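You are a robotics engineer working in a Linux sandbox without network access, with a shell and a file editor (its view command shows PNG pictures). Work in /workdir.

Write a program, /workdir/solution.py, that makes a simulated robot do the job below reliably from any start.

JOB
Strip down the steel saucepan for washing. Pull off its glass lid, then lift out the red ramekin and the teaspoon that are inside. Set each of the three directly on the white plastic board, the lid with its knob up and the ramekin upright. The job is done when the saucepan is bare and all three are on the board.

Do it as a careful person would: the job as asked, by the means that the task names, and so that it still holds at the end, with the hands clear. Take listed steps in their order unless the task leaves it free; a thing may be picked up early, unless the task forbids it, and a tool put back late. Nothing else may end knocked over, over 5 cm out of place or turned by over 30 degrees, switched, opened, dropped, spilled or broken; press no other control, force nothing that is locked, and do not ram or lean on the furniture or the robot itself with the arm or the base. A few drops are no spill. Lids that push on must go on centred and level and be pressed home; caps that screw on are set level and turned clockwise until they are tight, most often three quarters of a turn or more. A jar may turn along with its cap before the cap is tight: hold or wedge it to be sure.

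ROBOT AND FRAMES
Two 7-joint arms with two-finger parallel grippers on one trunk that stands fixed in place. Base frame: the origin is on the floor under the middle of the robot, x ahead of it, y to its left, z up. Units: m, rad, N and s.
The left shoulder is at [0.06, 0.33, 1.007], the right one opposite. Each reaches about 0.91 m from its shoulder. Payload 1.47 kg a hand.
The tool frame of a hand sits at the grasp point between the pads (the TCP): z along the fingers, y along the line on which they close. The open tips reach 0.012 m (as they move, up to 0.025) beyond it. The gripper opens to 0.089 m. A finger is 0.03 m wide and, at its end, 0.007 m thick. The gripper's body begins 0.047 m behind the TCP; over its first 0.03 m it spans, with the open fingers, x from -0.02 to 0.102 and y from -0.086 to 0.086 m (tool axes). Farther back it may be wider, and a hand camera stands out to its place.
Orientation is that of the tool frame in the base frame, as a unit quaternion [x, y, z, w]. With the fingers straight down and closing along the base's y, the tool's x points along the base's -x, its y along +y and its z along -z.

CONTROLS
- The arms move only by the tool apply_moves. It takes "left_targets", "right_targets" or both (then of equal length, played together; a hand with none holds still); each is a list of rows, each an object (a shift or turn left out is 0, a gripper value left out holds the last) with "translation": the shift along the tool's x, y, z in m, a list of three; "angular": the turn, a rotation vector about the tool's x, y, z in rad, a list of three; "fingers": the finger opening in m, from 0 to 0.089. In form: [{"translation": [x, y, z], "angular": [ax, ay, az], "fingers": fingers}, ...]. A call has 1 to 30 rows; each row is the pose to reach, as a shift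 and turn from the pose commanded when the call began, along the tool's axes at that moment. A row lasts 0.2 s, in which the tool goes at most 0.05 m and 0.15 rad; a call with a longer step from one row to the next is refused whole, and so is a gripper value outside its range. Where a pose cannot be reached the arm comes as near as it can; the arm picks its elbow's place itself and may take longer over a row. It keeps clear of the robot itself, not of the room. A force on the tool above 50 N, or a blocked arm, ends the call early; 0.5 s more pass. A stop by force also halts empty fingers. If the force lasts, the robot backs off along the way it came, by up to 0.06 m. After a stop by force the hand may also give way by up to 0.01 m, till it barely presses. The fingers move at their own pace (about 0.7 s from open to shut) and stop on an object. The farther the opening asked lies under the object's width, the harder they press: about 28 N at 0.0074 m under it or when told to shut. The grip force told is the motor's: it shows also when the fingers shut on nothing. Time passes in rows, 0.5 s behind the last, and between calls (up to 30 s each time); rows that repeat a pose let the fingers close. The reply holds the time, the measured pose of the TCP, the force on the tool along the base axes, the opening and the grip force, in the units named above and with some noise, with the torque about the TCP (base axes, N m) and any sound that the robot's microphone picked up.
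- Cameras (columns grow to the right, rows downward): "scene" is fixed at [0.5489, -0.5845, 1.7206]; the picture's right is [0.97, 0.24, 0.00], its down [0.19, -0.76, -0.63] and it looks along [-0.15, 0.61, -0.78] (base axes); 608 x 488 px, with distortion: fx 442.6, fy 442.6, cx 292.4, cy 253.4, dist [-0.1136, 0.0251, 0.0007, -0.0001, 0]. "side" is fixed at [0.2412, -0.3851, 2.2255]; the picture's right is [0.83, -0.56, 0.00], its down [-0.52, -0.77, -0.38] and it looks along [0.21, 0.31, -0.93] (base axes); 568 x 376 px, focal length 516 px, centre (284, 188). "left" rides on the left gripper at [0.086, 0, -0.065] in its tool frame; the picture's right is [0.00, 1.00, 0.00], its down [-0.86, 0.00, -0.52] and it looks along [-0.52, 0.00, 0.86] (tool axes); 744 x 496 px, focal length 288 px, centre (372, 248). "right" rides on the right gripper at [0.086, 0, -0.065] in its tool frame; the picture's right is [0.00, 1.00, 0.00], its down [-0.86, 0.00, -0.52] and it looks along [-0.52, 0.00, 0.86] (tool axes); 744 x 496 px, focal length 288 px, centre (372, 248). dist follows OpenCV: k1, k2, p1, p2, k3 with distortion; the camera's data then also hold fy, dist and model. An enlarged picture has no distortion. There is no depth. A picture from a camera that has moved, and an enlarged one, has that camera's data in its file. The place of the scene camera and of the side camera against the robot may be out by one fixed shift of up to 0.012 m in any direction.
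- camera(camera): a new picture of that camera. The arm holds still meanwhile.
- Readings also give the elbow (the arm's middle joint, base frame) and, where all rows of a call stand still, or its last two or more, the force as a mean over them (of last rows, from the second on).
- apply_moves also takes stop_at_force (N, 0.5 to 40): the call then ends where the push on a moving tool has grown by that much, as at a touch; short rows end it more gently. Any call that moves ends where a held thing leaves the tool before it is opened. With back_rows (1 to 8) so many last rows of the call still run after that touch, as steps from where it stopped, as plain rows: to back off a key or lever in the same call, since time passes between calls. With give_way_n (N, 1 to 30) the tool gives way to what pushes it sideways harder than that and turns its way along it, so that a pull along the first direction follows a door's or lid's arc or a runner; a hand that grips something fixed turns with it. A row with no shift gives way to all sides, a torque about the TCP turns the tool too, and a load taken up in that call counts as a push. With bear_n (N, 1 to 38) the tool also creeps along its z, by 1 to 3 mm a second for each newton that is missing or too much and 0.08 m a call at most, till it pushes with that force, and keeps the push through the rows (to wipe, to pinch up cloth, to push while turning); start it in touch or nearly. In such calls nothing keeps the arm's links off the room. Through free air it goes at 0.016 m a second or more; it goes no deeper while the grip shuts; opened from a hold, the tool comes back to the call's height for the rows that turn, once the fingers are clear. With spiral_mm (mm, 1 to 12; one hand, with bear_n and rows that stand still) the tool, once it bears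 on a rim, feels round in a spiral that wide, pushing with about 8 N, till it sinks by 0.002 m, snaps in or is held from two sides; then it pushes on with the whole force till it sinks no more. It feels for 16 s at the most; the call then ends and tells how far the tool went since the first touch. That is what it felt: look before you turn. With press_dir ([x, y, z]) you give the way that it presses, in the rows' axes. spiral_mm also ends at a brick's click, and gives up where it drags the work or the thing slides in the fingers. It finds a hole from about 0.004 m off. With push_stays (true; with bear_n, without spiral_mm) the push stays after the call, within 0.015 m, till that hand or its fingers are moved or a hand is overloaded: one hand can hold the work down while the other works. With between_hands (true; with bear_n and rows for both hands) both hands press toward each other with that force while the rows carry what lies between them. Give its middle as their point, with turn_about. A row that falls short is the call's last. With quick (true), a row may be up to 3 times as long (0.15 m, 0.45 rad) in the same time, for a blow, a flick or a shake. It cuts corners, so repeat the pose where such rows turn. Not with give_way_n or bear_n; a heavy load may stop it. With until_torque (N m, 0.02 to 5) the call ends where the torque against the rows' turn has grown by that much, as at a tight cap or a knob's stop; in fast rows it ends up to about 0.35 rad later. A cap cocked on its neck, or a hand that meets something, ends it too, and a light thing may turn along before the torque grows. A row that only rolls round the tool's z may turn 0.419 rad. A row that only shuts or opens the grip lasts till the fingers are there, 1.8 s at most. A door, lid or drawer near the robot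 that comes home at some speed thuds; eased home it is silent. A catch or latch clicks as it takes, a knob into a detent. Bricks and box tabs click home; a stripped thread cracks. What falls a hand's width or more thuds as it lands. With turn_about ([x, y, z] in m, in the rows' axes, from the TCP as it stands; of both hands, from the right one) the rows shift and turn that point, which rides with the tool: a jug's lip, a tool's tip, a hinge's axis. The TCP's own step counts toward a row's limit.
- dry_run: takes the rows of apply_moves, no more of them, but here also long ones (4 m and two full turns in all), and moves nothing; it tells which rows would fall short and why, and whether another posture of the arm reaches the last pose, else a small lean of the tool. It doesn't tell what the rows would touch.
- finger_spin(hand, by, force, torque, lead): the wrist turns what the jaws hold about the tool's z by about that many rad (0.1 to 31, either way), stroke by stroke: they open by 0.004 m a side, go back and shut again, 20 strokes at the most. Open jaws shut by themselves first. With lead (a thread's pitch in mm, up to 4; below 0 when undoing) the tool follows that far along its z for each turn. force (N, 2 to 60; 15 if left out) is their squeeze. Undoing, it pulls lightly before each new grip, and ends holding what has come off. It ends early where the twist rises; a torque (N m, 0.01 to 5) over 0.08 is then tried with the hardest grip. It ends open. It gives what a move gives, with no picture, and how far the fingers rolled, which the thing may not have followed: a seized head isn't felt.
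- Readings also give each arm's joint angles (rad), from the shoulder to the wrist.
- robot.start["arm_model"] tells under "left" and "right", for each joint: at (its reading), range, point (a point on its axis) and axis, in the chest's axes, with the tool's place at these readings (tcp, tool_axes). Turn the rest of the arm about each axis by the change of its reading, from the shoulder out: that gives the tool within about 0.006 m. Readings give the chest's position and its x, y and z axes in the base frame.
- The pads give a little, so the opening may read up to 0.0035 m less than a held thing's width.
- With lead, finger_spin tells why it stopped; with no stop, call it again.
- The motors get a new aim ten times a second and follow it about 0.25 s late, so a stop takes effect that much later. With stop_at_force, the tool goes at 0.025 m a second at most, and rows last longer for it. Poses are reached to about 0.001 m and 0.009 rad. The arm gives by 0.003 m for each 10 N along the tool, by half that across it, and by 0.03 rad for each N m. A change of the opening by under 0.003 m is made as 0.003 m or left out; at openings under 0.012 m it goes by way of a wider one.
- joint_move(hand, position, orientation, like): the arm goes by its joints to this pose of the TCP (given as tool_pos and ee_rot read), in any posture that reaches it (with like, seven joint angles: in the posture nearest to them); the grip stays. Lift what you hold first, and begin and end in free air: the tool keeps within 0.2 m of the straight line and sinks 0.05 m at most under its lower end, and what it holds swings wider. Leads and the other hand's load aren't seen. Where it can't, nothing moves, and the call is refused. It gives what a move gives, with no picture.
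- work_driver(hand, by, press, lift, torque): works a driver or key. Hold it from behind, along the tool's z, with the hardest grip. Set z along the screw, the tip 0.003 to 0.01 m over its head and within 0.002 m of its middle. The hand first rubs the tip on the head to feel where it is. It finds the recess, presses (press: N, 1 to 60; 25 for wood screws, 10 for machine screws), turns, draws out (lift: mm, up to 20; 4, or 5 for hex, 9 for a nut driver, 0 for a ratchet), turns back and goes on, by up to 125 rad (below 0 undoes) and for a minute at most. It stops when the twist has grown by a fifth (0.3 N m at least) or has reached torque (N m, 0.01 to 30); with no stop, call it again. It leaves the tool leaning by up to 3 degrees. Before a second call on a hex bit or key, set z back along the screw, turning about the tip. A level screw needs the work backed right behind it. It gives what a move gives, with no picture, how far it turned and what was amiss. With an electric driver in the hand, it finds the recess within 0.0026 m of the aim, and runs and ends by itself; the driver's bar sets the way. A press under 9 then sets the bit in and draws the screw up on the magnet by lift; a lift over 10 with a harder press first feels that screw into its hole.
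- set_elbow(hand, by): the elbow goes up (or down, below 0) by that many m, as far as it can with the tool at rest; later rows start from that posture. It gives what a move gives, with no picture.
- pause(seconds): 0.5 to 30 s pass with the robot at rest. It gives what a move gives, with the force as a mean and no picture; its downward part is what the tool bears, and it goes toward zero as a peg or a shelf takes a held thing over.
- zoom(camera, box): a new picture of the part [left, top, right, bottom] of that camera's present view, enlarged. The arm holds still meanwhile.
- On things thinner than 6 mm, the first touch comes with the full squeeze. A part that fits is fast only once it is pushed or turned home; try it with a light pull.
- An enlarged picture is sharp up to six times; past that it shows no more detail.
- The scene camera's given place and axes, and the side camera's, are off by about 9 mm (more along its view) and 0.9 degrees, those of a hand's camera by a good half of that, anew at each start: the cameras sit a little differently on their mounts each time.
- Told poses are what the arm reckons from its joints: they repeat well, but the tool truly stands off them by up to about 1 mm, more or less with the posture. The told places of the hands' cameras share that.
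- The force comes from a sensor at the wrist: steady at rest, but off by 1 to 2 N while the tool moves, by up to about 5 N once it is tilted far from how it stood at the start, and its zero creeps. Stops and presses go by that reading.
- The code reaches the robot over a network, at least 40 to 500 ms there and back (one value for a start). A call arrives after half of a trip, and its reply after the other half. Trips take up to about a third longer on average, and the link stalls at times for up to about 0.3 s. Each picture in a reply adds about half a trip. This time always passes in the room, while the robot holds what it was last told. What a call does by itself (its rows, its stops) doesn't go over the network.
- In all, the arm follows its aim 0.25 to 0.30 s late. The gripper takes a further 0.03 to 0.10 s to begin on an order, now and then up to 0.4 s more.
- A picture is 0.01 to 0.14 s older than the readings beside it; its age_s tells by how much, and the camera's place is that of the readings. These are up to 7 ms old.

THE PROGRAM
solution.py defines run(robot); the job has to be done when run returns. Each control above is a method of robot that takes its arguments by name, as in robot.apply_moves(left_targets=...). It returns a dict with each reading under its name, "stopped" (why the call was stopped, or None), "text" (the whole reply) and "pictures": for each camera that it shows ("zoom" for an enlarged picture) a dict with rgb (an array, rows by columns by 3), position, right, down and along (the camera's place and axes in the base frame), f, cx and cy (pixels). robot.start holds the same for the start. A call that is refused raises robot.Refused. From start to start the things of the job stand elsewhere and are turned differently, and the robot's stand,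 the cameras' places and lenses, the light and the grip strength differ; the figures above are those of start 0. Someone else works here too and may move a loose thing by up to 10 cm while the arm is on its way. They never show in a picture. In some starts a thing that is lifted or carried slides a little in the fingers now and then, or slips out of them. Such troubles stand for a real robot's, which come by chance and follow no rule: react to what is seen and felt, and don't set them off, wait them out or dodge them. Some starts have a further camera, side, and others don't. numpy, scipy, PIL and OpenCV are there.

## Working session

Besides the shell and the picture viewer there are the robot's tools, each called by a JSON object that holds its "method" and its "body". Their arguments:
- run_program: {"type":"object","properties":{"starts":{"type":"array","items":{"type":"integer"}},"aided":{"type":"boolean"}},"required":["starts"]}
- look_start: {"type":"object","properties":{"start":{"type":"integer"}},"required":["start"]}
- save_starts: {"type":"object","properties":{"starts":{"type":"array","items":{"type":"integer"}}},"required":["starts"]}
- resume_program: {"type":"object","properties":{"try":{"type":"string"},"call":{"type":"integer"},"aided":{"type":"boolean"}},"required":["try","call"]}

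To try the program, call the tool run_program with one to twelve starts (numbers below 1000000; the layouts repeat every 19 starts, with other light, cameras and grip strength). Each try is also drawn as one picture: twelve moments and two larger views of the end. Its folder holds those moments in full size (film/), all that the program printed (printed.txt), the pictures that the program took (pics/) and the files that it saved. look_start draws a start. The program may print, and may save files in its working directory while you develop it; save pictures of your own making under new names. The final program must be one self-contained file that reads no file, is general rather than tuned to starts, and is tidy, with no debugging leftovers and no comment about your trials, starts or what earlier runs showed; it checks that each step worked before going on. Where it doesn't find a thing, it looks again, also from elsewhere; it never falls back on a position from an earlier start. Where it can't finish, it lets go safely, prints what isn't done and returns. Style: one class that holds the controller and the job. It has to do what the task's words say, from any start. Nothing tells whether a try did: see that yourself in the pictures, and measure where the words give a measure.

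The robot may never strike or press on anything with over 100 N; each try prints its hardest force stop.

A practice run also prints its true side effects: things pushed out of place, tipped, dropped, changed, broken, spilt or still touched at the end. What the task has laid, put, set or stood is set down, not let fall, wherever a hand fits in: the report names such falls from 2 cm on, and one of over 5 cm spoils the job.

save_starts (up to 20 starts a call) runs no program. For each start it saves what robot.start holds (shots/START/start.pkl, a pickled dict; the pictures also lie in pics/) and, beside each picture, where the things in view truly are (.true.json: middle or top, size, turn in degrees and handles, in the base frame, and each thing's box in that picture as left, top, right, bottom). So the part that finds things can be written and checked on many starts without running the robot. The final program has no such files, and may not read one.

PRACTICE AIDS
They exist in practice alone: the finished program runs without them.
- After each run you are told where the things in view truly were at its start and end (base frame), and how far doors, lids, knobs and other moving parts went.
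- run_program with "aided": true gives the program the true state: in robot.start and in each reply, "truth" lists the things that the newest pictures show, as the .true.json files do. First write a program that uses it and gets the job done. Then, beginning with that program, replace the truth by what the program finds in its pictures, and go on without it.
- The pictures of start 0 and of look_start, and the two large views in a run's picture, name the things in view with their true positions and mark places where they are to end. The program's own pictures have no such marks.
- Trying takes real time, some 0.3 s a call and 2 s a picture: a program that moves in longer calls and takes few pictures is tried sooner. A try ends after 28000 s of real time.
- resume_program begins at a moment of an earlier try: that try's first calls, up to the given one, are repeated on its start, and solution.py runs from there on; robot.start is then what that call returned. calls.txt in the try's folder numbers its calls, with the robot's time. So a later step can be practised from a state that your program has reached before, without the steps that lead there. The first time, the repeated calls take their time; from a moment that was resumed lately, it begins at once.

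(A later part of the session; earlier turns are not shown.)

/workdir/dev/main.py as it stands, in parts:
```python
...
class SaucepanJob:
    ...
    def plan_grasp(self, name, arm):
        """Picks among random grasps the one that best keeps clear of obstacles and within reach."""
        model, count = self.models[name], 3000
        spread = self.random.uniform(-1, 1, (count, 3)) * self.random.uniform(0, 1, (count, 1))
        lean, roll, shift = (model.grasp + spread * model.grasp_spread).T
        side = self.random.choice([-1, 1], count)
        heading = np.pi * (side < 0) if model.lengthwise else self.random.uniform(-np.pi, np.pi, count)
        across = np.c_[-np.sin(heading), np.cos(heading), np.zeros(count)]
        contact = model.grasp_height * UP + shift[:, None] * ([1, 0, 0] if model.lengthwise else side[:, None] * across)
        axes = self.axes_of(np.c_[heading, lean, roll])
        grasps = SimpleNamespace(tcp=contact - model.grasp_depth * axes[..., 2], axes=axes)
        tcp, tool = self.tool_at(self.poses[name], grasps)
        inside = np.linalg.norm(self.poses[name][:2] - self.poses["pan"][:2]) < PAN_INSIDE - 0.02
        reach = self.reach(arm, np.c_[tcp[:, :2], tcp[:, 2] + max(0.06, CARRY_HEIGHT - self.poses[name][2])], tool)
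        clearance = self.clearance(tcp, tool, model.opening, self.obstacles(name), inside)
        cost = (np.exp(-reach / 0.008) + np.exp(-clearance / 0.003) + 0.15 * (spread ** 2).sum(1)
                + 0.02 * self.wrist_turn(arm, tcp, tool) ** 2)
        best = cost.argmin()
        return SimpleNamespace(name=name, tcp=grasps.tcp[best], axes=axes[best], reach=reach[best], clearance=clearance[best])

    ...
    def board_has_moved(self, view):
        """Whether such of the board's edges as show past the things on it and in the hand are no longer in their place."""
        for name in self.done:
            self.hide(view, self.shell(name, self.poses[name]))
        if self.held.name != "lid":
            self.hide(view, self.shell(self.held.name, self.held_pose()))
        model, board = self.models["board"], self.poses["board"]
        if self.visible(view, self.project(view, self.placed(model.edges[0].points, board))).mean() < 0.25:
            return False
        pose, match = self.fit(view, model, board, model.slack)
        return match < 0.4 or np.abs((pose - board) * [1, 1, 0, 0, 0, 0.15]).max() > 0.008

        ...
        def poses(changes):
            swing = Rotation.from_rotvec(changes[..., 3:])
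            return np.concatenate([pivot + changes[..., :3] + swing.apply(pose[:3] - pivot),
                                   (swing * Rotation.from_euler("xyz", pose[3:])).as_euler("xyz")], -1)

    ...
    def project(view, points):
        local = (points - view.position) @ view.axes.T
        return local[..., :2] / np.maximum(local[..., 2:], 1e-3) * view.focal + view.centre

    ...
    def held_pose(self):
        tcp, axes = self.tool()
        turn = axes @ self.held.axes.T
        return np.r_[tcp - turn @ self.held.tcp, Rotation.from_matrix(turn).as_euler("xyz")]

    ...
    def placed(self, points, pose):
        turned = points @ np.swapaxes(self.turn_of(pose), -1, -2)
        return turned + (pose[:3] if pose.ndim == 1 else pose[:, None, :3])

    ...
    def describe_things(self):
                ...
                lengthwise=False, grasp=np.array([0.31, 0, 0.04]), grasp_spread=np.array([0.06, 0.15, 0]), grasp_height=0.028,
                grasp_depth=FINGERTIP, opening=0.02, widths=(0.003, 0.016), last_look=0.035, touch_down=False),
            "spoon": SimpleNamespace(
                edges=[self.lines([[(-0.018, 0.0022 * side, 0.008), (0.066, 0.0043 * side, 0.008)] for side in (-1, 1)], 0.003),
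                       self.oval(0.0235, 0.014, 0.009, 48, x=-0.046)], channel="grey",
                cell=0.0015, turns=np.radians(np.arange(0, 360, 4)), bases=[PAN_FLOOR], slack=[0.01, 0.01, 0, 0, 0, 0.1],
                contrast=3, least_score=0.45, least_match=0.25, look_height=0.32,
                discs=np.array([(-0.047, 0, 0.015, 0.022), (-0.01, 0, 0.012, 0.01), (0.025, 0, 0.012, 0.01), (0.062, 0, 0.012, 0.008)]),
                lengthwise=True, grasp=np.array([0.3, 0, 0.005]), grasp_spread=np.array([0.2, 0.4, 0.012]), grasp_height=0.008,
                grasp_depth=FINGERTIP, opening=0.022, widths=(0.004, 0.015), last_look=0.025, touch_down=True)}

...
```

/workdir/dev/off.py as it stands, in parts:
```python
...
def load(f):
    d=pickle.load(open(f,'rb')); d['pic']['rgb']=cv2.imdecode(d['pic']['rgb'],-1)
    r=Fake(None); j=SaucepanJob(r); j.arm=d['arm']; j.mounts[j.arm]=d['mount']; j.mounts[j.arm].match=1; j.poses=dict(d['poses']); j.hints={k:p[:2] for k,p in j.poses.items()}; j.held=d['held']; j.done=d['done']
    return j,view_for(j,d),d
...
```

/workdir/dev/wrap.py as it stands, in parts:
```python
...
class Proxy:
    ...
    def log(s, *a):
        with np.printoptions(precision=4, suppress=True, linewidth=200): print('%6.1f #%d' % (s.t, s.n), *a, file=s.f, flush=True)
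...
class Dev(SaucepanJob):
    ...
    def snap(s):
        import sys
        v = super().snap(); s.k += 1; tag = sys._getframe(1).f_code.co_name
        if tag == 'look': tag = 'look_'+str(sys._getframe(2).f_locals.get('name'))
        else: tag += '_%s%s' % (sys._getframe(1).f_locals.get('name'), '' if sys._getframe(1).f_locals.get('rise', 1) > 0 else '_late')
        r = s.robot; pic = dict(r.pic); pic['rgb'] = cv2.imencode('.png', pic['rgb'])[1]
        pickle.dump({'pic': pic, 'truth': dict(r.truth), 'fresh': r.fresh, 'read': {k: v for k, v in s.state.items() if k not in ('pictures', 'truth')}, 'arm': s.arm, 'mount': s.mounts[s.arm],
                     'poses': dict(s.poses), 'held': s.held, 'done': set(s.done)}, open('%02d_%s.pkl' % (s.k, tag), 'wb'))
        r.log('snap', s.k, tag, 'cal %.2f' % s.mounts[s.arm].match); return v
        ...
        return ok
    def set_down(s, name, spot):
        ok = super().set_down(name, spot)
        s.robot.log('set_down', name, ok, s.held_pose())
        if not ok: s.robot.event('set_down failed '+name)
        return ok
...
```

{"method": "resume_program", "body": {"try": "008_start1", "call": 80, "aided": true}}

```text
start 1: the program ran to its end; ended at 728 s after 243 calls; force stops 0; side effects: none; picture: runs/011_start1/film.png
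truly, at the start (base frame, m): saucepan lid middle [0.513, 0.25, 1.015], turned -90.0 degrees; plastic board middle [0.452, -0.179, 0.906], turned 177.0 degrees; ramekin middle [0.538, 0.25, 0.928], turned -90.0 degrees; teaspoon middle [0.483, 0.248, 0.912], turned -89.0 degrees; wire clamp bow middle [0.742, -0.067, 1.021], slid to 0.0015 (shut 0.0, open 0.009); wooden jar lid middle [0.75, -0.1, 1.021], turned to -0.0 degrees (shut 0.0, open 125.0); wire clamp lever middle [0.741, -0.063, 0.982], turned to -0.0 degrees (shut 0.0, open 155.0); heap of mustard middle [0.695, -0.156, 0.927]; little mustard dish middle [0.695, -0.157, 0.918], turned -92.0 degrees; saucepan middle [0.513, 0.167, 0.949], turned -90.0 degrees; clip-top mustard jar middle [0.75, -0.099, 0.957], turned -76.0 degrees
truly, at the end (base frame, m): saucepan lid middle [0.496, -0.165, 0.941], turned -97.0 degrees; plastic board middle [0.452, -0.179, 0.906], turned 177.0 degrees; ramekin middle [0.353, -0.107, 0.934], turned -104.0 degrees; teaspoon middle [0.462, 0.452, 0.907], turned -75.0 degrees; cutlery drawer middle [0.506, 0.377, 0.768], slid to 0.0 (shut 0.0, open 0.34); saucepan middle [0.513, 0.167, 0.949], turned -90.0 degrees; red checked tea towel middle [0.79, 0.556, 0.901], its own corners [[0.552, 0.624, 0.901], [0.555, 0.619, 0.903], [1.011, 0.64, 0.903], [1.014, 0.642, 0.901]], 54% lying open
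truly, parts that move: wire clamp bow slides from 0 (shut) to 9 (open) mm: 1.5 at the start, 1.5 to 1.5 on the way, 1.5 at the end; wooden jar lid turns from 0 (shut) to 125 (open) degrees: -0 at the start, -0 to -0 on the way, -0 at the end; wire clamp lever turns from 0 (shut) to 155 (open) degrees: -0 at the start, -0 to -0 on the way, -0 at the end; wire clamp loop turns from 0 (shut) to 235 (open) degrees: -0.5 at the start, -0.5 to -0.5 on the way, -0.5 at the end; cutlery drawer slides from 0 (shut) to 340 (open) mm: 0 at the start, 0 to 0 on the way, 0 at the end
shift -0.009 head 0 roll 0 natural 13 w [0.0068, 0.0068] tilt 10 ext 0.02
shift -0.009 head 0 roll 8 natural 13 w [0.0064, 0.0064] tilt 6 ext 0.018
shift -0.009 head 180 roll 0 natural 18 w [0.0064, 0.0064] tilt 7 ext 0.018
shift -0.009 head 180 roll 8 natural 13 w [0.0064, 0.0064] tilt 6 ext 0.019
shift -0.004 head 0 roll 0 natural 0 w [0.0064, 0.0064] tilt 0 ext 0.015
shift -0.004 head 0 roll 8 natural 18 w [0.006, 0.006] tilt 3 ext 0.016
shift -0.004 head 180 roll 0 natural 18 w [0.0068, 0.0068] tilt 12 ext 0.021
shift -0.004 head 180 roll 8 natural 0 w [0.0068, 0.0068] tilt 1 ext 0.015
shift 0.001 head 0 roll 0 natural 18 w [0.0064, 0.0064] tilt 11 ext 0.02
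shift 0.001 head 0 roll 8 natural 13 w [0.0064, 0.0064] tilt 13 ext 0.021
shift 0.001 head 180 roll 0 natural 5 w [0.0068, 0.0068] tilt 4 ext 0.016
shift 0.001 head 180 roll 8 natural 13 w [0.0068, 0.0068] tilt 11 ext 0.02
shift 0.007 head 0 roll 0 natural 5 w [0.0068, 0.0068] tilt 5 ext 0.017
shift 0.007 head 0 roll 8 natural 13 w [0.0064, 0.0064] tilt 12 ext 0.021
shift 0.007 head 180 roll 0 natural 5 w [0.0072, 0.0072] tilt 4 ext 0.017
shift 0.007 head 180 roll 8 natural 18 w [0.0072, 0.0028] tilt 85 ext 0.036
```

```bash
cd /workdir && sed -i 's/grasp=np.array(\[0.3, 0, 0.005\]), grasp_spread=np.array(\[0.2, 0.4, 0.012\])/grasp=np.array([0.27, 0, 0]), grasp_spread=np.array([0.2, 0.4, 0.016])/' dev/main.py && python3 /tmp/t6.py 0 15 && python3 - <<'E'
s=open('dev/wrap.py').read()
s=s.replace("""        else: tag += '_%s%s' % (sys._getframe(1).f_locals.get('name'), '' if sys._getframe(1).f_locals.get('rise', 1) > 0 else '_late')""",
"""        else: L = sys._getframe(1).f_locals; tag += '_%s%s' % (L.get('name'), '_late' if L.get('rise', 1) <= 0 or (tag == 'set_down' and 'view' in L) else '')""")
s=s.replace("""    def set_down(s, name, spot):
        ok = super().set_down(name, spot)
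        s.robot.log('set_down', name, ok, s.held_pose())""","""    def board_has_moved(s, v):
        s.match = -1; r = super().board_has_moved(v); s.robot.log('board moved', r, 'match %.2f' % s.match); return r
    def set_down(s, name, spot, leeway):
        ok = super().set_down(name, spot, leeway)
        s.robot.log('set_down', name, ok, s.held_pose())""")
open('dev/wrap.py','w').write(s)
E
cat dev/main.py dev/wrap.py > solution.py
```

```text
 0 | l r225 c36 R61 e21 g99 | r r110 c8 R181 e19 g20 | s [-88  15 -13] s-6 r89 c4 R98 e24 g24 | s [-80  14   0] s1 r102 c9 R52 e23 g24
15 | l r218 c36 R5 e12 g99 | r r94 c8 R16 e47 g14 | s [-88  15 -13] s-6 r61 c4 R18 e15 g18 | s [-80  14   0] s1 r104 c9 R49 e13 g14
```

{"method": "run_program", "body": {"starts": [2,4,14,15,12,16,17,18], "aided": true}}

```text
start 2: the program ran to its end; ended at 35 s after 20 calls; force stops 0; side effects: saucepan lid is still touched; picture: runs/012_start2/film.png
truly, at the start (base frame, m): saucepan lid middle [0.563, 0.3, 1.015], turned -90.0 degrees; plastic board middle [0.464, -0.247, 0.905], turned -85.0 degrees; ramekin middle [0.588, 0.3, 0.928], turned -90.0 degrees; teaspoon middle [0.533, 0.298, 0.912], turned -89.0 degrees; saucepan middle [0.563, 0.217, 0.949], turned -90.0 degrees; wire clamp bow middle [0.792, -0.017, 1.021], slid to 0.0015 (shut 0.0, open 0.009); heap of mustard middle [0.745, -0.107, 0.927]
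truly, at the end (base frame, m): saucepan lid middle [0.477, -0.287, 1.051], turned -130.0 degrees; plastic board middle [0.464, -0.247, 0.905], turned -85.0 degrees; ramekin middle [0.588, 0.3, 0.928], turned -90.0 degrees; teaspoon middle [0.533, 0.298, 0.912], turned -89.0 degrees; heap of mustard middle [0.745, -0.107, 0.927]; little mustard dish middle [0.745, -0.107, 0.918], turned -91.0 degrees; frankfurter sausage middle [0.8, -0.153, 0.927]; hot dog bun middle [0.806, -0.16, 0.931]; silicone turner middle [0.797, -0.415, 0.908], turned 180.0 degrees; hob power key middle [0.737, -0.545, 0.952], slid to -0.0 (shut 0.0, open 0.002); wooden jar lid middle [0.8, -0.05, 1.021], turned to -0.0 degrees (shut 0.0, open 125.0); clip-top mustard jar middle [0.8, -0.049, 0.957], turned -76.0 degrees; burlap cloth middle [0.814, -0.071, 0.901], its own corners [[0.617, 0.036, 0.901], [0.767, -0.291, 0.901], [1.012, -0.178, 0.901], [0.865, 0.15, 0.901]], 100% lying open
truly, parts that move: wire clamp bow slides from 0 (shut) to 9 (open) mm: 1.5 at the start, 1.5 to 1.5 on the way, 1.5 at the end; cutlery drawer slides from 0 (shut) to 340 (open) mm: 0 at the start, 0 to 0 on the way, 0 at the end; wooden jar lid turns from 0 (shut) to 125 (open) degrees: -0 at the start, -0 to -0 on the way, -0 at the end; utensil drawer slides from 0 (shut) to 340 (open) mm: 0 at the start, 0 to 0 on the way, 0 at the end; wire clamp lever turns from 0 (shut) to 155 (open) degrees: -0 at the start, -0 to -0 on the way, -0 at the end; wire clamp loop turns from 0 (shut) to 235 (open) degrees: -0.3 at the start, -0.3 to -0.3 on the way, -0.3 at the end; hob power key slides from 0 (shut) to 2 (open) mm: -0 at the start, -0 to -0 on the way, -0 at the end

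  File "solution.py", line 587, in visible
    return self.sample(view.clear, pixels, cv2.BORDER_CONSTANT) > 0
           ~~~~~~~~~~~^^^^^^^^^^^^^^^^^^^^^^^^^^^^^^^^^^^^^^^^^
  File "solution.py", line 596, in sample
    return cv2.remap(image, pixels.clip(-1e4, 1e4).astype(np.float32), None, cv2.INTER_LINEAR, borderMode=border)
           ~~~~~~~~~^^^^^^^^^^^^^^^^^^^^^^^^^^^^^^^^^^^^^^^^^^^^^^^^^^^^^^^^^^^^^^^^^^^^^^^^^^^^^^^^^^^^^^^^^^^^^
cv2.error: OpenCV(4.12.0) /io/opencv/modules/imgproc/src/imgwarp.cpp:1821: error: (-215:Assertion failed) ((map1.type() == CV_32FC2 || map1.type() == CV_16SC2) && map2.empty()) || (map1.type() == CV_32FC1 && map2.type() == CV_32FC1) in function 'remap'


t 34.5 []

start 4: the program ran to its end; ended at 37 s after 22 calls; force stops 0; side effects: saucepan lid is still touched; picture: runs/012_start4/film.png
truly, at the start (base frame, m): saucepan lid middle [0.513, 0.2, 1.015], turned -90.0 degrees; plastic board middle [0.42, -0.331, 0.905], turned 87.0 degrees; ramekin middle [0.538, 0.2, 0.928], turned -90.0 degrees; teaspoon middle [0.483, 0.198, 0.912], turned -89.0 degrees; saucepan middle [0.513, 0.117, 0.949], turned -90.0 degrees
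truly, at the end (base frame, m): saucepan lid middle [0.419, -0.371, 1.039], turned -156.0 degrees; plastic board middle [0.42, -0.331, 0.905], turned 87.0 degrees; ramekin middle [0.538, 0.2, 0.928], turned -90.0 degrees; teaspoon middle [0.483, 0.198, 0.912], turned -89.0 degrees; heap of mustard middle [0.695, -0.207, 0.927]; little mustard dish middle [0.695, -0.207, 0.918], turned -91.0 degrees; frankfurter sausage middle [0.75, -0.253, 0.927]; hot dog bun middle [0.756, -0.26, 0.931]; silicone turner middle [0.747, -0.515, 0.908], turned 180.0 degrees; wooden jar lid middle [0.75, -0.15, 1.021], turned to -0.0 degrees (shut 0.0, open 125.0); hob power key middle [0.687, -0.645, 0.952], slid to -0.0 (shut 0.0, open 0.002); clip-top mustard jar middle [0.75, -0.149, 0.957], turned -76.0 degrees; burlap cloth middle [0.764, -0.171, 0.901], its own corners [[0.567, -0.064, 0.901], [0.717, -0.391, 0.901], [0.962, -0.278, 0.901], [0.815, 0.05, 0.901]], 100% lying open
truly, parts that move: cutlery drawer slides from 0 (shut) to 340 (open) mm: 0 at the start, 0 to 0 on the way, 0 at the end; wooden jar lid turns from 0 (shut) to 125 (open) degrees: -0 at the start, -0 to -0 on the way, -0 at the end; utensil drawer slides from 0 (shut) to 340 (open) mm: 0 at the start, 0 to 0 on the way, 0 at the end; wire clamp lever turns from 0 (shut) to 155 (open) degrees: -0 at the start, -0 to -0 on the way, -0 at the end; hob power key slides from 0 (shut) to 2 (open) mm: -0 at the start, -0 to -0 on the way, -0 at the end

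  File "solution.py", line 587, in visible
    return self.sample(view.clear, pixels, cv2.BORDER_CONSTANT) > 0
           ~~~~~~~~~~~^^^^^^^^^^^^^^^^^^^^^^^^^^^^^^^^^^^^^^^^^
  File "solution.py", line 596, in sample
    return cv2.remap(image, pixels.clip(-1e4, 1e4).astype(np.float32), None, cv2.INTER_LINEAR, borderMode=border)
           ~~~~~~~~~^^^^^^^^^^^^^^^^^^^^^^^^^^^^^^^^^^^^^^^^^^^^^^^^^^^^^^^^^^^^^^^^^^^^^^^^^^^^^^^^^^^^^^^^^^^^^
cv2.error: OpenCV(4.12.0) /io/opencv/modules/imgproc/src/imgwarp.cpp:1821: error: (-215:Assertion failed) ((map1.type() == CV_32FC2 || map1.type() == CV_16SC2) && map2.empty()) || (map1.type() == CV_32FC1 && map2.type() == CV_32FC1) in function 'remap'


t 36.5 []

start 14: the program ran to its end; ended at 33 s after 20 calls; force stops 0; side effects: saucepan lid is still touched; picture: runs/012_start14/film.png
truly, at the start (base frame, m): saucepan lid middle [0.562, 0.25, 1.015], turned -90.0 degrees; plastic board middle [0.488, -0.161, 0.906], turned 1.0 degrees; ramekin middle [0.587, 0.25, 0.928], turned -90.0 degrees; teaspoon middle [0.533, 0.248, 0.912], turned -89.0 degrees; saucepan middle [0.562, 0.167, 0.949], turned -90.0 degrees
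truly, at the end (base frame, m): saucepan lid middle [0.529, -0.172, 1.043], turned -126.0 degrees; plastic board middle [0.488, -0.161, 0.906], turned 1.0 degrees; ramekin middle [0.587, 0.25, 0.928], turned -90.0 degrees; teaspoon middle [0.533, 0.248, 0.912], turned -89.0 degrees; heap of mustard middle [0.745, -0.156, 0.927]; little mustard dish middle [0.745, -0.157, 0.918], turned -92.0 degrees; wooden jar lid middle [0.8, -0.1, 1.021], turned to -0.0 degrees (shut 0.0, open 125.0); wire clamp loop middle [0.792, -0.068, 1.005], turned to -0.5 degrees (shut 0.0, open 235.0); wire clamp lever middle [0.791, -0.063, 0.982], turned to -0.0 degrees (shut 0.0, open 155.0); clip-top mustard jar middle [0.8, -0.099, 0.957], turned -76.0 degrees; utensil drawer middle [0.556, -0.2, 0.768], slid to 0.0 (shut 0.0, open 0.34); frankfurter sausage middle [0.8, -0.203, 0.927]; hot dog bun middle [0.806, -0.21, 0.931]; burlap cloth middle [0.814, -0.121, 0.901], its own corners [[0.617, -0.014, 0.901], [0.767, -0.341, 0.901], [1.012, -0.228, 0.901], [0.865, 0.1, 0.901]], 100% lying open; saucepan middle [0.562, 0.167, 0.949], turned -90.0 degrees; silicone turner middle [0.797, -0.465, 0.908], turned -180.0 degrees
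truly, parts that move: cutlery drawer slides from 0 (shut) to 340 (open) mm: 0 at the start, 0 to 0 on the way, 0 at the end; wooden jar lid turns from 0 (shut) to 125 (open) degrees: -0 at the start, -0 to -0 on the way, -0 at the end; wire clamp lever turns from 0 (shut) to 155 (open) degrees: -0 at the start, -0 to -0 on the way, -0 at the end; utensil drawer slides from 0 (shut) to 340 (open) mm: 0 at the start, 0 to 0 on the way, 0 at the end; wire clamp bow slides from 0 (shut) to 9 (open) mm: 1.5 at the start, 1.5 to 1.5 on the way, 1.5 at the end; wire clamp loop turns from 0 (shut) to 235 (open) degrees: -0.5 at the start, -0.5 to -0.5 on the way, -0.5 at the end

  File "solution.py", line 587, in visible
    return self.sample(view.clear, pixels, cv2.BORDER_CONSTANT) > 0
           ~~~~~~~~~~~^^^^^^^^^^^^^^^^^^^^^^^^^^^^^^^^^^^^^^^^^
  File "solution.py", line 596, in sample
    return cv2.remap(image, pixels.clip(-1e4, 1e4).astype(np.float32), None, cv2.INTER_LINEAR, borderMode=border)
           ~~~~~~~~~^^^^^^^^^^^^^^^^^^^^^^^^^^^^^^^^^^^^^^^^^^^^^^^^^^^^^^^^^^^^^^^^^^^^^^^^^^^^^^^^^^^^^^^^^^^^^
cv2.error: OpenCV(4.12.0) /io/opencv/modules/imgproc/src/imgwarp.cpp:1821: error: (-215:Assertion failed) ((map1.type() == CV_32FC2 || map1.type() == CV_16SC2) && map2.empty()) || (map1.type() == CV_32FC1 && map2.type() == CV_32FC1) in function 'remap'


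t 32.5 []

start 15: the program ran to its end; ended at 36 s after 20 calls; force stops 0; side effects: saucepan lid is still touched; picture: runs/012_start15/film.png
truly, at the start (base frame, m): saucepan lid middle [0.613, 0.2, 1.015], turned -90.0 degrees; plastic board middle [0.508, -0.334, 0.905], turned -99.0 degrees; ramekin middle [0.638, 0.2, 0.928], turned -90.0 degrees; saucepan middle [0.613, 0.117, 0.949], turned -90.0 degrees
truly, at the end (base frame, m): saucepan lid middle [0.468, -0.379, 1.051], turned -132.0 degrees; plastic board middle [0.508, -0.334, 0.905], turned -99.0 degrees; ramekin middle [0.638, 0.2, 0.928], turned -90.0 degrees; utensil drawer middle [0.606, -0.25, 0.768], slid to 0.0 (shut 0.0, open 0.34); heap of mustard middle [0.795, -0.207, 0.927]; little mustard dish middle [0.795, -0.207, 0.918], turned -91.0 degrees; frankfurter sausage middle [0.85, -0.253, 0.927]; hot dog bun middle [0.856, -0.26, 0.931]; silicone turner middle [0.847, -0.515, 0.908], turned 180.0 degrees; wooden jar lid middle [0.85, -0.15, 1.021], turned to -0.0 degrees (shut 0.0, open 125.0)
truly, parts that move: cutlery drawer slides from 0 (shut) to 340 (open) mm: 0 at the start, 0 to 0 on the way, 0 at the end; utensil drawer slides from 0 (shut) to 340 (open) mm: 0 at the start, 0 to 0 on the way, 0 at the end; wooden jar lid turns from 0 (shut) to 125 (open) degrees: -0 at the start, -0 to -0 on the way, -0 at the end; wire clamp bow slides from 0 (shut) to 9 (open) mm: 1.5 at the start, 1.5 to 1.5 on the way, 1.5 at the end; wire clamp lever turns from 0 (shut) to 155 (open) degrees: -0 at the start, -0 to -0 on the way, -0 at the end; hob power key slides from 0 (shut) to 2 (open) mm: -0 at the start, -0 to -0 on the way, -0 at the end

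  File "solution.py", line 587, in visible
    return self.sample(view.clear, pixels, cv2.BORDER_CONSTANT) > 0
           ~~~~~~~~~~~^^^^^^^^^^^^^^^^^^^^^^^^^^^^^^^^^^^^^^^^^
  File "solution.py", line 596, in sample
    return cv2.remap(image, pixels.clip(-1e4, 1e4).astype(np.float32), None, cv2.INTER_LINEAR, borderMode=border)
           ~~~~~~~~~^^^^^^^^^^^^^^^^^^^^^^^^^^^^^^^^^^^^^^^^^^^^^^^^^^^^^^^^^^^^^^^^^^^^^^^^^^^^^^^^^^^^^^^^^^^^^
cv2.error: OpenCV(4.12.0) /io/opencv/modules/imgproc/src/imgwarp.cpp:1821: error: (-215:Assertion failed) ((map1.type() == CV_32FC2 || map1.type() == CV_16SC2) && map2.empty()) || (map1.type() == CV_32FC1 && map2.type() == CV_32FC1) in function 'remap'


t 36.0 []

start 12: the program ran to its end; ended at 39 s after 20 calls; force stops 0; side effects: saucepan lid is still touched; picture: runs/012_start12/film.png
truly, at the start (base frame, m): saucepan lid middle [0.512, 0.25, 1.015], turned -90.0 degrees; plastic board middle [0.432, -0.261, 0.905], turned -92.0 degrees; ramekin middle [0.537, 0.25, 0.928], turned -90.0 degrees; teaspoon middle [0.483, 0.248, 0.912], turned -89.0 degrees; saucepan middle [0.512, 0.167, 0.949], turned -90.0 degrees
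truly, at the end (base frame, m): saucepan lid middle [0.429, -0.3, 1.05], turned -104.0 degrees; plastic board middle [0.432, -0.261, 0.905], turned -92.0 degrees; ramekin middle [0.537, 0.25, 0.928], turned -90.0 degrees; teaspoon middle [0.483, 0.248, 0.912], turned -89.0 degrees; heap of mustard middle [0.695, -0.156, 0.927]; little mustard dish middle [0.695, -0.157, 0.918], turned -91.0 degrees; frankfurter sausage middle [0.75, -0.203, 0.927]; hot dog bun middle [0.756, -0.21, 0.931]; wooden jar lid middle [0.75, -0.1, 1.021], turned to -0.0 degrees (shut 0.0, open 125.0); silicone turner middle [0.747, -0.465, 0.908], turned -180.0 degrees; clip-top mustard jar middle [0.75, -0.099, 0.957], turned -76.0 degrees; hob power key middle [0.687, -0.595, 0.952], slid to -0.0 (shut 0.0, open 0.002); burlap cloth middle [0.764, -0.121, 0.901], its own corners [[0.567, -0.014, 0.901], [0.717, -0.341, 0.901], [0.962, -0.228, 0.901], [0.815, 0.1, 0.901]], 100% lying open
truly, parts that move: cutlery drawer slides from 0 (shut) to 340 (open) mm: 0 at the start, 0 to 0 on the way, 0 at the end; wooden jar lid turns from 0 (shut) to 125 (open) degrees: -0 at the start, -0 to -0 on the way, -0 at the end; utensil drawer slides from 0 (shut) to 340 (open) mm: 0 at the start, 0 to 0 on the way, 0 at the end; wire clamp lever turns from 0 (shut) to 155 (open) degrees: -0 at the start, -0 to -0 on the way, -0 at the end; wire clamp loop turns from 0 (shut) to 235 (open) degrees: -0.3 at the start, -0.3 to -0.3 on the way, -0.3 at the end; hob power key slides from 0 (shut) to 2 (open) mm: -0 at the start, -0 to -0 on the way, -0 at the end

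  File "solution.py", line 587, in visible
    return self.sample(view.clear, pixels, cv2.BORDER_CONSTANT) > 0
           ~~~~~~~~~~~^^^^^^^^^^^^^^^^^^^^^^^^^^^^^^^^^^^^^^^^^
  File "solution.py", line 596, in sample
    return cv2.remap(image, pixels.clip(-1e4, 1e4).astype(np.float32), None, cv2.INTER_LINEAR, borderMode=border)
           ~~~~~~~~~^^^^^^^^^^^^^^^^^^^^^^^^^^^^^^^^^^^^^^^^^^^^^^^^^^^^^^^^^^^^^^^^^^^^^^^^^^^^^^^^^^^^^^^^^^^^^
cv2.error: OpenCV(4.12.0) /io/opencv/modules/imgproc/src/imgwarp.cpp:1821: error: (-215:Assertion failed) ((map1.type() == CV_32FC2 || map1.type() == CV_16SC2) && map2.empty()) || (map1.type() == CV_32FC1 && map2.type() == CV_32FC1) in function 'remap'


t 37.9 []

start 16: the program ran to its end; ended at 34 s after 20 calls; force stops 0; side effects: saucepan lid is still touched; picture: runs/012_start16/film.png
truly, at the start (base frame, m): saucepan lid middle [0.513, 0.25, 1.015], turned -90.0 degrees; plastic board middle [0.408, -0.227, 0.905], turned -95.0 degrees; ramekin middle [0.538, 0.25, 0.928], turned -90.0 degrees; teaspoon middle [0.483, 0.248, 0.912], turned -89.0 degrees; saucepan middle [0.513, 0.167, 0.949], turned -90.0 degrees
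truly, at the end (base frame, m): saucepan lid middle [0.391, -0.268, 1.037], turned 172.0 degrees; plastic board middle [0.408, -0.227, 0.905], turned -95.0 degrees; ramekin middle [0.538, 0.25, 0.928], turned -90.0 degrees; teaspoon middle [0.483, 0.248, 0.912], turned -89.0 degrees; heap of mustard middle [0.695, -0.157, 0.927]; little mustard dish middle [0.695, -0.157, 0.918], turned -91.0 degrees; frankfurter sausage middle [0.75, -0.203, 0.927]; hot dog bun middle [0.756, -0.21, 0.931]; wooden jar lid middle [0.75, -0.1, 1.021], turned to -0.0 degrees (shut 0.0, open 125.0); clip-top mustard jar middle [0.75, -0.099, 0.957], turned -76.0 degrees; burlap cloth middle [0.764, -0.121, 0.901], its own corners [[0.567, -0.014, 0.901], [0.717, -0.341, 0.901], [0.962, -0.228, 0.901], [0.815, 0.1, 0.901]], 100% lying open; silicone turner middle [0.747, -0.465, 0.908], turned 180.0 degrees
truly, parts that move: cutlery drawer slides from 0 (shut) to 340 (open) mm: 0 at the start, 0 to 0 on the way, 0 at the end; wire clamp bow slides from 0 (shut) to 9 (open) mm: 1.5 at the start, 1.5 to 1.5 on the way, 1.5 at the end; wooden jar lid turns from 0 (shut) to 125 (open) degrees: -0 at the start, -0 to -0 on the way, -0 at the end; wire clamp lever turns from 0 (shut) to 155 (open) degrees: -0 at the start, -0 to -0 on the way, -0 at the end; utensil drawer slides from 0 (shut) to 340 (open) mm: 0 at the start, 0 to 0 on the way, 0 at the end; wire clamp loop turns from 0 (shut) to 235 (open) degrees: -0.3 at the start, -0.3 to -0.3 on the way, -0.3 at the end

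  File "solution.py", line 587, in visible
    return self.sample(view.clear, pixels, cv2.BORDER_CONSTANT) > 0
           ~~~~~~~~~~~^^^^^^^^^^^^^^^^^^^^^^^^^^^^^^^^^^^^^^^^^
  File "solution.py", line 596, in sample
    return cv2.remap(image, pixels.clip(-1e4, 1e4).astype(np.float32), None, cv2.INTER_LINEAR, borderMode=border)
           ~~~~~~~~~^^^^^^^^^^^^^^^^^^^^^^^^^^^^^^^^^^^^^^^^^^^^^^^^^^^^^^^^^^^^^^^^^^^^^^^^^^^^^^^^^^^^^^^^^^^^^
cv2.error: OpenCV(4.12.0) /io/opencv/modules/imgproc/src/imgwarp.cpp:1821: error: (-215:Assertion failed) ((map1.type() == CV_32FC2 || map1.type() == CV_16SC2) && map2.empty()) || (map1.type() == CV_32FC1 && map2.type() == CV_32FC1) in function 'remap'


t 33.9 []

start 17: the program ran to its end; ended at 42 s after 20 calls; force stops 0; side effects: saucepan lid is still touched; picture: runs/012_start17/film.png
truly, at the start (base frame, m): saucepan lid middle [0.562, 0.25, 1.015], turned -90.0 degrees; plastic board middle [0.493, -0.222, 0.906], turned 172.0 degrees; ramekin middle [0.587, 0.25, 0.928], turned -90.0 degrees; teaspoon middle [0.533, 0.248, 0.912], turned -89.0 degrees; saucepan middle [0.562, 0.167, 0.949], turned -90.0 degrees
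truly, at the end (base frame, m): saucepan lid middle [0.536, -0.244, 1.048], turned -157.0 degrees; plastic board middle [0.493, -0.222, 0.906], turned 172.0 degrees; ramekin middle [0.587, 0.25, 0.928], turned -90.0 degrees; teaspoon middle [0.533, 0.248, 0.912], turned -89.0 degrees; heap of mustard middle [0.745, -0.156, 0.927]; little mustard dish middle [0.745, -0.157, 0.918], turned -92.0 degrees; wooden jar lid middle [0.8, -0.1, 1.021], turned to -0.0 degrees (shut 0.0, open 125.0); frankfurter sausage middle [0.8, -0.203, 0.927]; hot dog bun middle [0.806, -0.21, 0.931]; clip-top mustard jar middle [0.8, -0.099, 0.957], turned -76.0 degrees; burlap cloth middle [0.814, -0.121, 0.901], its own corners [[0.617, -0.014, 0.901], [0.767, -0.341, 0.901], [1.012, -0.228, 0.901], [0.865, 0.1, 0.901]], 100% lying open; silicone turner middle [0.797, -0.465, 0.908], turned -180.0 degrees
truly, parts that move: cutlery drawer slides from 0 (shut) to 340 (open) mm: 0 at the start, 0 to 0 on the way, 0 at the end; wire clamp bow slides from 0 (shut) to 9 (open) mm: 1.5 at the start, 1.5 to 1.5 on the way, 1.5 at the end; wooden jar lid turns from 0 (shut) to 125 (open) degrees: -0 at the start, -0 to -0 on the way, -0 at the end; wire clamp lever turns from 0 (shut) to 155 (open) degrees: -0 at the start, -0 to -0 on the way, -0 at the end; utensil drawer slides from 0 (shut) to 340 (open) mm: 0 at the start, 0 to 0 on the way, 0 at the end; wire clamp loop turns from 0 (shut) to 235 (open) degrees: -0.5 at the start, -0.5 to -0.5 on the way, -0.5 at the end; hob power key slides from 0 (shut) to 2 (open) mm: -0 at the start, -0 to -0 on the way, -0 at the end

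  File "solution.py", line 587, in visible
    return self.sample(view.clear, pixels, cv2.BORDER_CONSTANT) > 0
           ~~~~~~~~~~~^^^^^^^^^^^^^^^^^^^^^^^^^^^^^^^^^^^^^^^^^
  File "solution.py", line 596, in sample
    return cv2.remap(image, pixels.clip(-1e4, 1e4).astype(np.float32), None, cv2.INTER_LINEAR, borderMode=border)
           ~~~~~~~~~^^^^^^^^^^^^^^^^^^^^^^^^^^^^^^^^^^^^^^^^^^^^^^^^^^^^^^^^^^^^^^^^^^^^^^^^^^^^^^^^^^^^^^^^^^^^^
cv2.error: OpenCV(4.12.0) /io/opencv/modules/imgproc/src/imgwarp.cpp:1821: error: (-215:Assertion failed) ((map1.type() == CV_32FC2 || map1.type() == CV_16SC2) && map2.empty()) || (map1.type() == CV_32FC1 && map2.type() == CV_32FC1) in function 'remap'


t 40.9 []

start 18: the program ran to its end; ended at 41 s after 20 calls; force stops 0; side effects: saucepan lid is still touched; picture: runs/012_start18/film.png
truly, at the start (base frame, m): saucepan lid middle [0.513, 0.25, 1.015], turned -90.0 degrees; plastic board middle [0.456, -0.202, 0.906], turned -179.0 degrees; ramekin middle [0.538, 0.25, 0.928], turned -90.0 degrees; teaspoon middle [0.483, 0.248, 0.912], turned -89.0 degrees; saucepan middle [0.513, 0.167, 0.949], turned -90.0 degrees; wire clamp bow middle [0.742, -0.067, 1.021], slid to 0.0015 (shut 0.0, open 0.009); wooden jar lid middle [0.75, -0.1, 1.021], turned to -0.0 degrees (shut 0.0, open 125.0); heap of mustard middle [0.695, -0.156, 0.927]; little mustard dish middle [0.695, -0.157, 0.918], turned -92.0 degrees; wire clamp lever middle [0.741, -0.063, 0.982], turned to -0.0 degrees (shut 0.0, open 155.0)
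truly, at the end (base frame, m): saucepan lid middle [0.5, -0.208, 1.049], turned -93.0 degrees; plastic board middle [0.456, -0.202, 0.906], turned -179.0 degrees; ramekin middle [0.538, 0.25, 0.928], turned -90.0 degrees; teaspoon middle [0.483, 0.248, 0.912], turned -89.0 degrees; heap of mustard middle [0.695, -0.156, 0.927]; little mustard dish middle [0.695, -0.157, 0.918], turned -92.0 degrees; wooden jar lid middle [0.75, -0.1, 1.021], turned to -0.0 degrees (shut 0.0, open 125.0); wire clamp bow middle [0.742, -0.067, 1.021], slid to 0.0015 (shut 0.0, open 0.009); wire clamp loop middle [0.742, -0.068, 1.005], turned to -0.5 degrees (shut 0.0, open 235.0); frankfurter sausage middle [0.75, -0.203, 0.927]; wire clamp lever middle [0.741, -0.063, 0.982], turned to -0.0 degrees (shut 0.0, open 155.0); hot dog bun middle [0.756, -0.21, 0.931]; clip-top mustard jar middle [0.75, -0.099, 0.957], turned -76.0 degrees; burlap cloth middle [0.764, -0.121, 0.901], its own corners [[0.567, -0.014, 0.901], [0.717, -0.341, 0.901], [0.962, -0.228, 0.901], [0.815, 0.1, 0.901]], 100% lying open; silicone turner middle [0.747, -0.465, 0.908], turned 180.0 degrees
truly, parts that move: wire clamp bow slides from 0 (shut) to 9 (open) mm: 1.5 at the start, 1.5 to 1.5 on the way, 1.5 at the end; wooden jar lid turns from 0 (shut) to 125 (open) degrees: -0 at the start, -0 to -0 on the way, -0 at the end; wire clamp lever turns from 0 (shut) to 155 (open) degrees: -0 at the start, -0 to -0 on the way, -0 at the end; cutlery drawer slides from 0 (shut) to 340 (open) mm: 0 at the start, 0 to 0 on the way, 0 at the end; utensil drawer slides from 0 (shut) to 340 (open) mm: 0 at the start, 0 to 0 on the way, 0 at the end; wire clamp loop turns from 0 (shut) to 235 (open) degrees: -0.5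 at the start, -0.5 to -0.5 on the way, -0.5 at the end

  File "solution.py", line 587, in visible
    return self.sample(view.clear, pixels, cv2.BORDER_CONSTANT) > 0
           ~~~~~~~~~~~^^^^^^^^^^^^^^^^^^^^^^^^^^^^^^^^^^^^^^^^^
  File "solution.py", line 596, in sample
    return cv2.remap(image, pixels.clip(-1e4, 1e4).astype(np.float32), None, cv2.INTER_LINEAR, borderMode=border)
           ~~~~~~~~~^^^^^^^^^^^^^^^^^^^^^^^^^^^^^^^^^^^^^^^^^^^^^^^^^^^^^^^^^^^^^^^^^^^^^^^^^^^^^^^^^^^^^^^^^^^^^
cv2.error: OpenCV(4.12.0) /io/opencv/modules/imgproc/src/imgwarp.cpp:1821: error: (-215:Assertion failed) ((map1.type() == CV_32FC2 || map1.type() == CV_16SC2) && map2.empty()) || (map1.type() == CV_32FC1 && map2.type() == CV_32FC1) in function 'remap'


t 40.2 []
```

```bash
cd /workdir && python3 - <<'E'
s=open('dev/main.py').read()
def rep(a,b,n=1):
    global s
    assert s.count(a)==n,(s.count(a),a)
    s=s.replace(a,b)
rep("self.project(view, self.placed(model.edges[0].points, board))).mean()","self.project(view, self.placed(model.edges[0].points, board[None]))).mean()")
rep("np.exp(-clearance / 0.003)","np.exp((0.003 - clearance) / 0.003)")
open('dev/main.py','w').write(s)
E
python3 /tmp/t6.py 0 15; cat > /tmp/t7.py <<'E'
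import sys; sys.path.insert(0,'dev')
from off import *
np.set_printoptions(precision=2)
class J(SaucepanJob):
    def fit(s,*a): r=super().fit(*a); s.match=r[1]; s.p=r[0]; return r
R=[]
for f in sorted(glob.glob('runs/0*/*set_down*.pkl')):
    if 'late' in f or '/006' in f: continue
    j,v,d=load(f); j.__class__=J; j.match=-1; b=j.poses['board'].copy(); j.p=b
    m=j.board_has_moved(v); mt=j.match; sh=np.abs((j.p-b)*[1,1,0,0,0,.15]).max()
    out=[]
    for dx in ([0.03,0],[0,0.03],[0.015,0.015]):
        j.poses['board']=b+[*dx,0,0,0,0]; out.append(j.board_has_moved(v))
    R.append([m,mt,sh*1000,*out])
    if m or mt<0.6: print(f,m,'%.2f %.1f'%(mt,sh*1000),out)
print(np.mean(R,0),len(R))
E
python3 /tmp/t7.py
```

```text
 0 | l r225 c36 R61 e21 g99 | r r103 c9 R174 e19 g20 | s [92 16 15] s13 r51 c7 R50 e27 g26 | s [-80  14   0] s1 r102 c9 R53 e24 g24
15 | l r218 c36 R5 e12 g99 | r r71 c9 R13 e48 g13 | s [92 16 15] s13 r23 c7 R90 e20 g19 | s [-80  14   0] s1 r104 c9 R57 e13 g15
runs/009_start10/06_set_down_lid.pkl False 0.60 1.3 [np.False_, np.True_, np.True_]
runs/009_start11/18_set_down_spoon.pkl False -1.00 0.0 [False, np.True_, np.True_]
runs/009_start11/21_set_down_spoon.pkl False -1.00 0.0 [False, np.True_, np.True_]
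runs/009_start11/24_set_down_spoon.pkl False -1.00 0.0 [False, np.True_, np.True_]
runs/009_start11/27_set_down_spoon.pkl False -1.00 0.0 [False, np.True_, np.True_]
runs/009_start11/30_set_down_spoon.pkl False -1.00 0.0 [False, np.True_, np.True_]
runs/009_start15/12_set_down_ramekin.pkl False 0.58 2.1 [np.True_, np.False_, np.True_]
runs/009_start2/18_set_down_spoon.pkl False -1.00 0.0 [False, False, False]
runs/009_start2/21_set_down_spoon.pkl False -1.00 0.0 [False, False, False]
runs/009_start2/24_set_down_spoon.pkl False -1.00 0.0 [False, False, np.True_]
runs/009_start2/27_set_down_spoon.pkl False -1.00 0.0 [False, False, False]
runs/009_start2/30_set_down_spoon.pkl False -1.00 0.0 [False, False, False]
runs/009_start8/18_set_down_spoon.pkl False -1.00 0.0 [False, False, False]
runs/009_start8/21_set_down_spoon.pkl False -1.00 0.0 [False, False, False]
runs/009_start8/24_set_down_spoon.pkl False -1.00 0.0 [False, False, False]
runs/009_start8/27_set_down_spoon.pkl False -1.00 0.0 [False, False, False]
runs/009_start8/30_set_down_spoon.pkl False -1.00 0.0 [False, False, False]
runs/012_start17/06_set_down_lid.pkl False 0.57 0.4 [np.True_, np.True_, np.True_]
[0.   0.48 1.59 0.29 0.4  0.88] 73
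```

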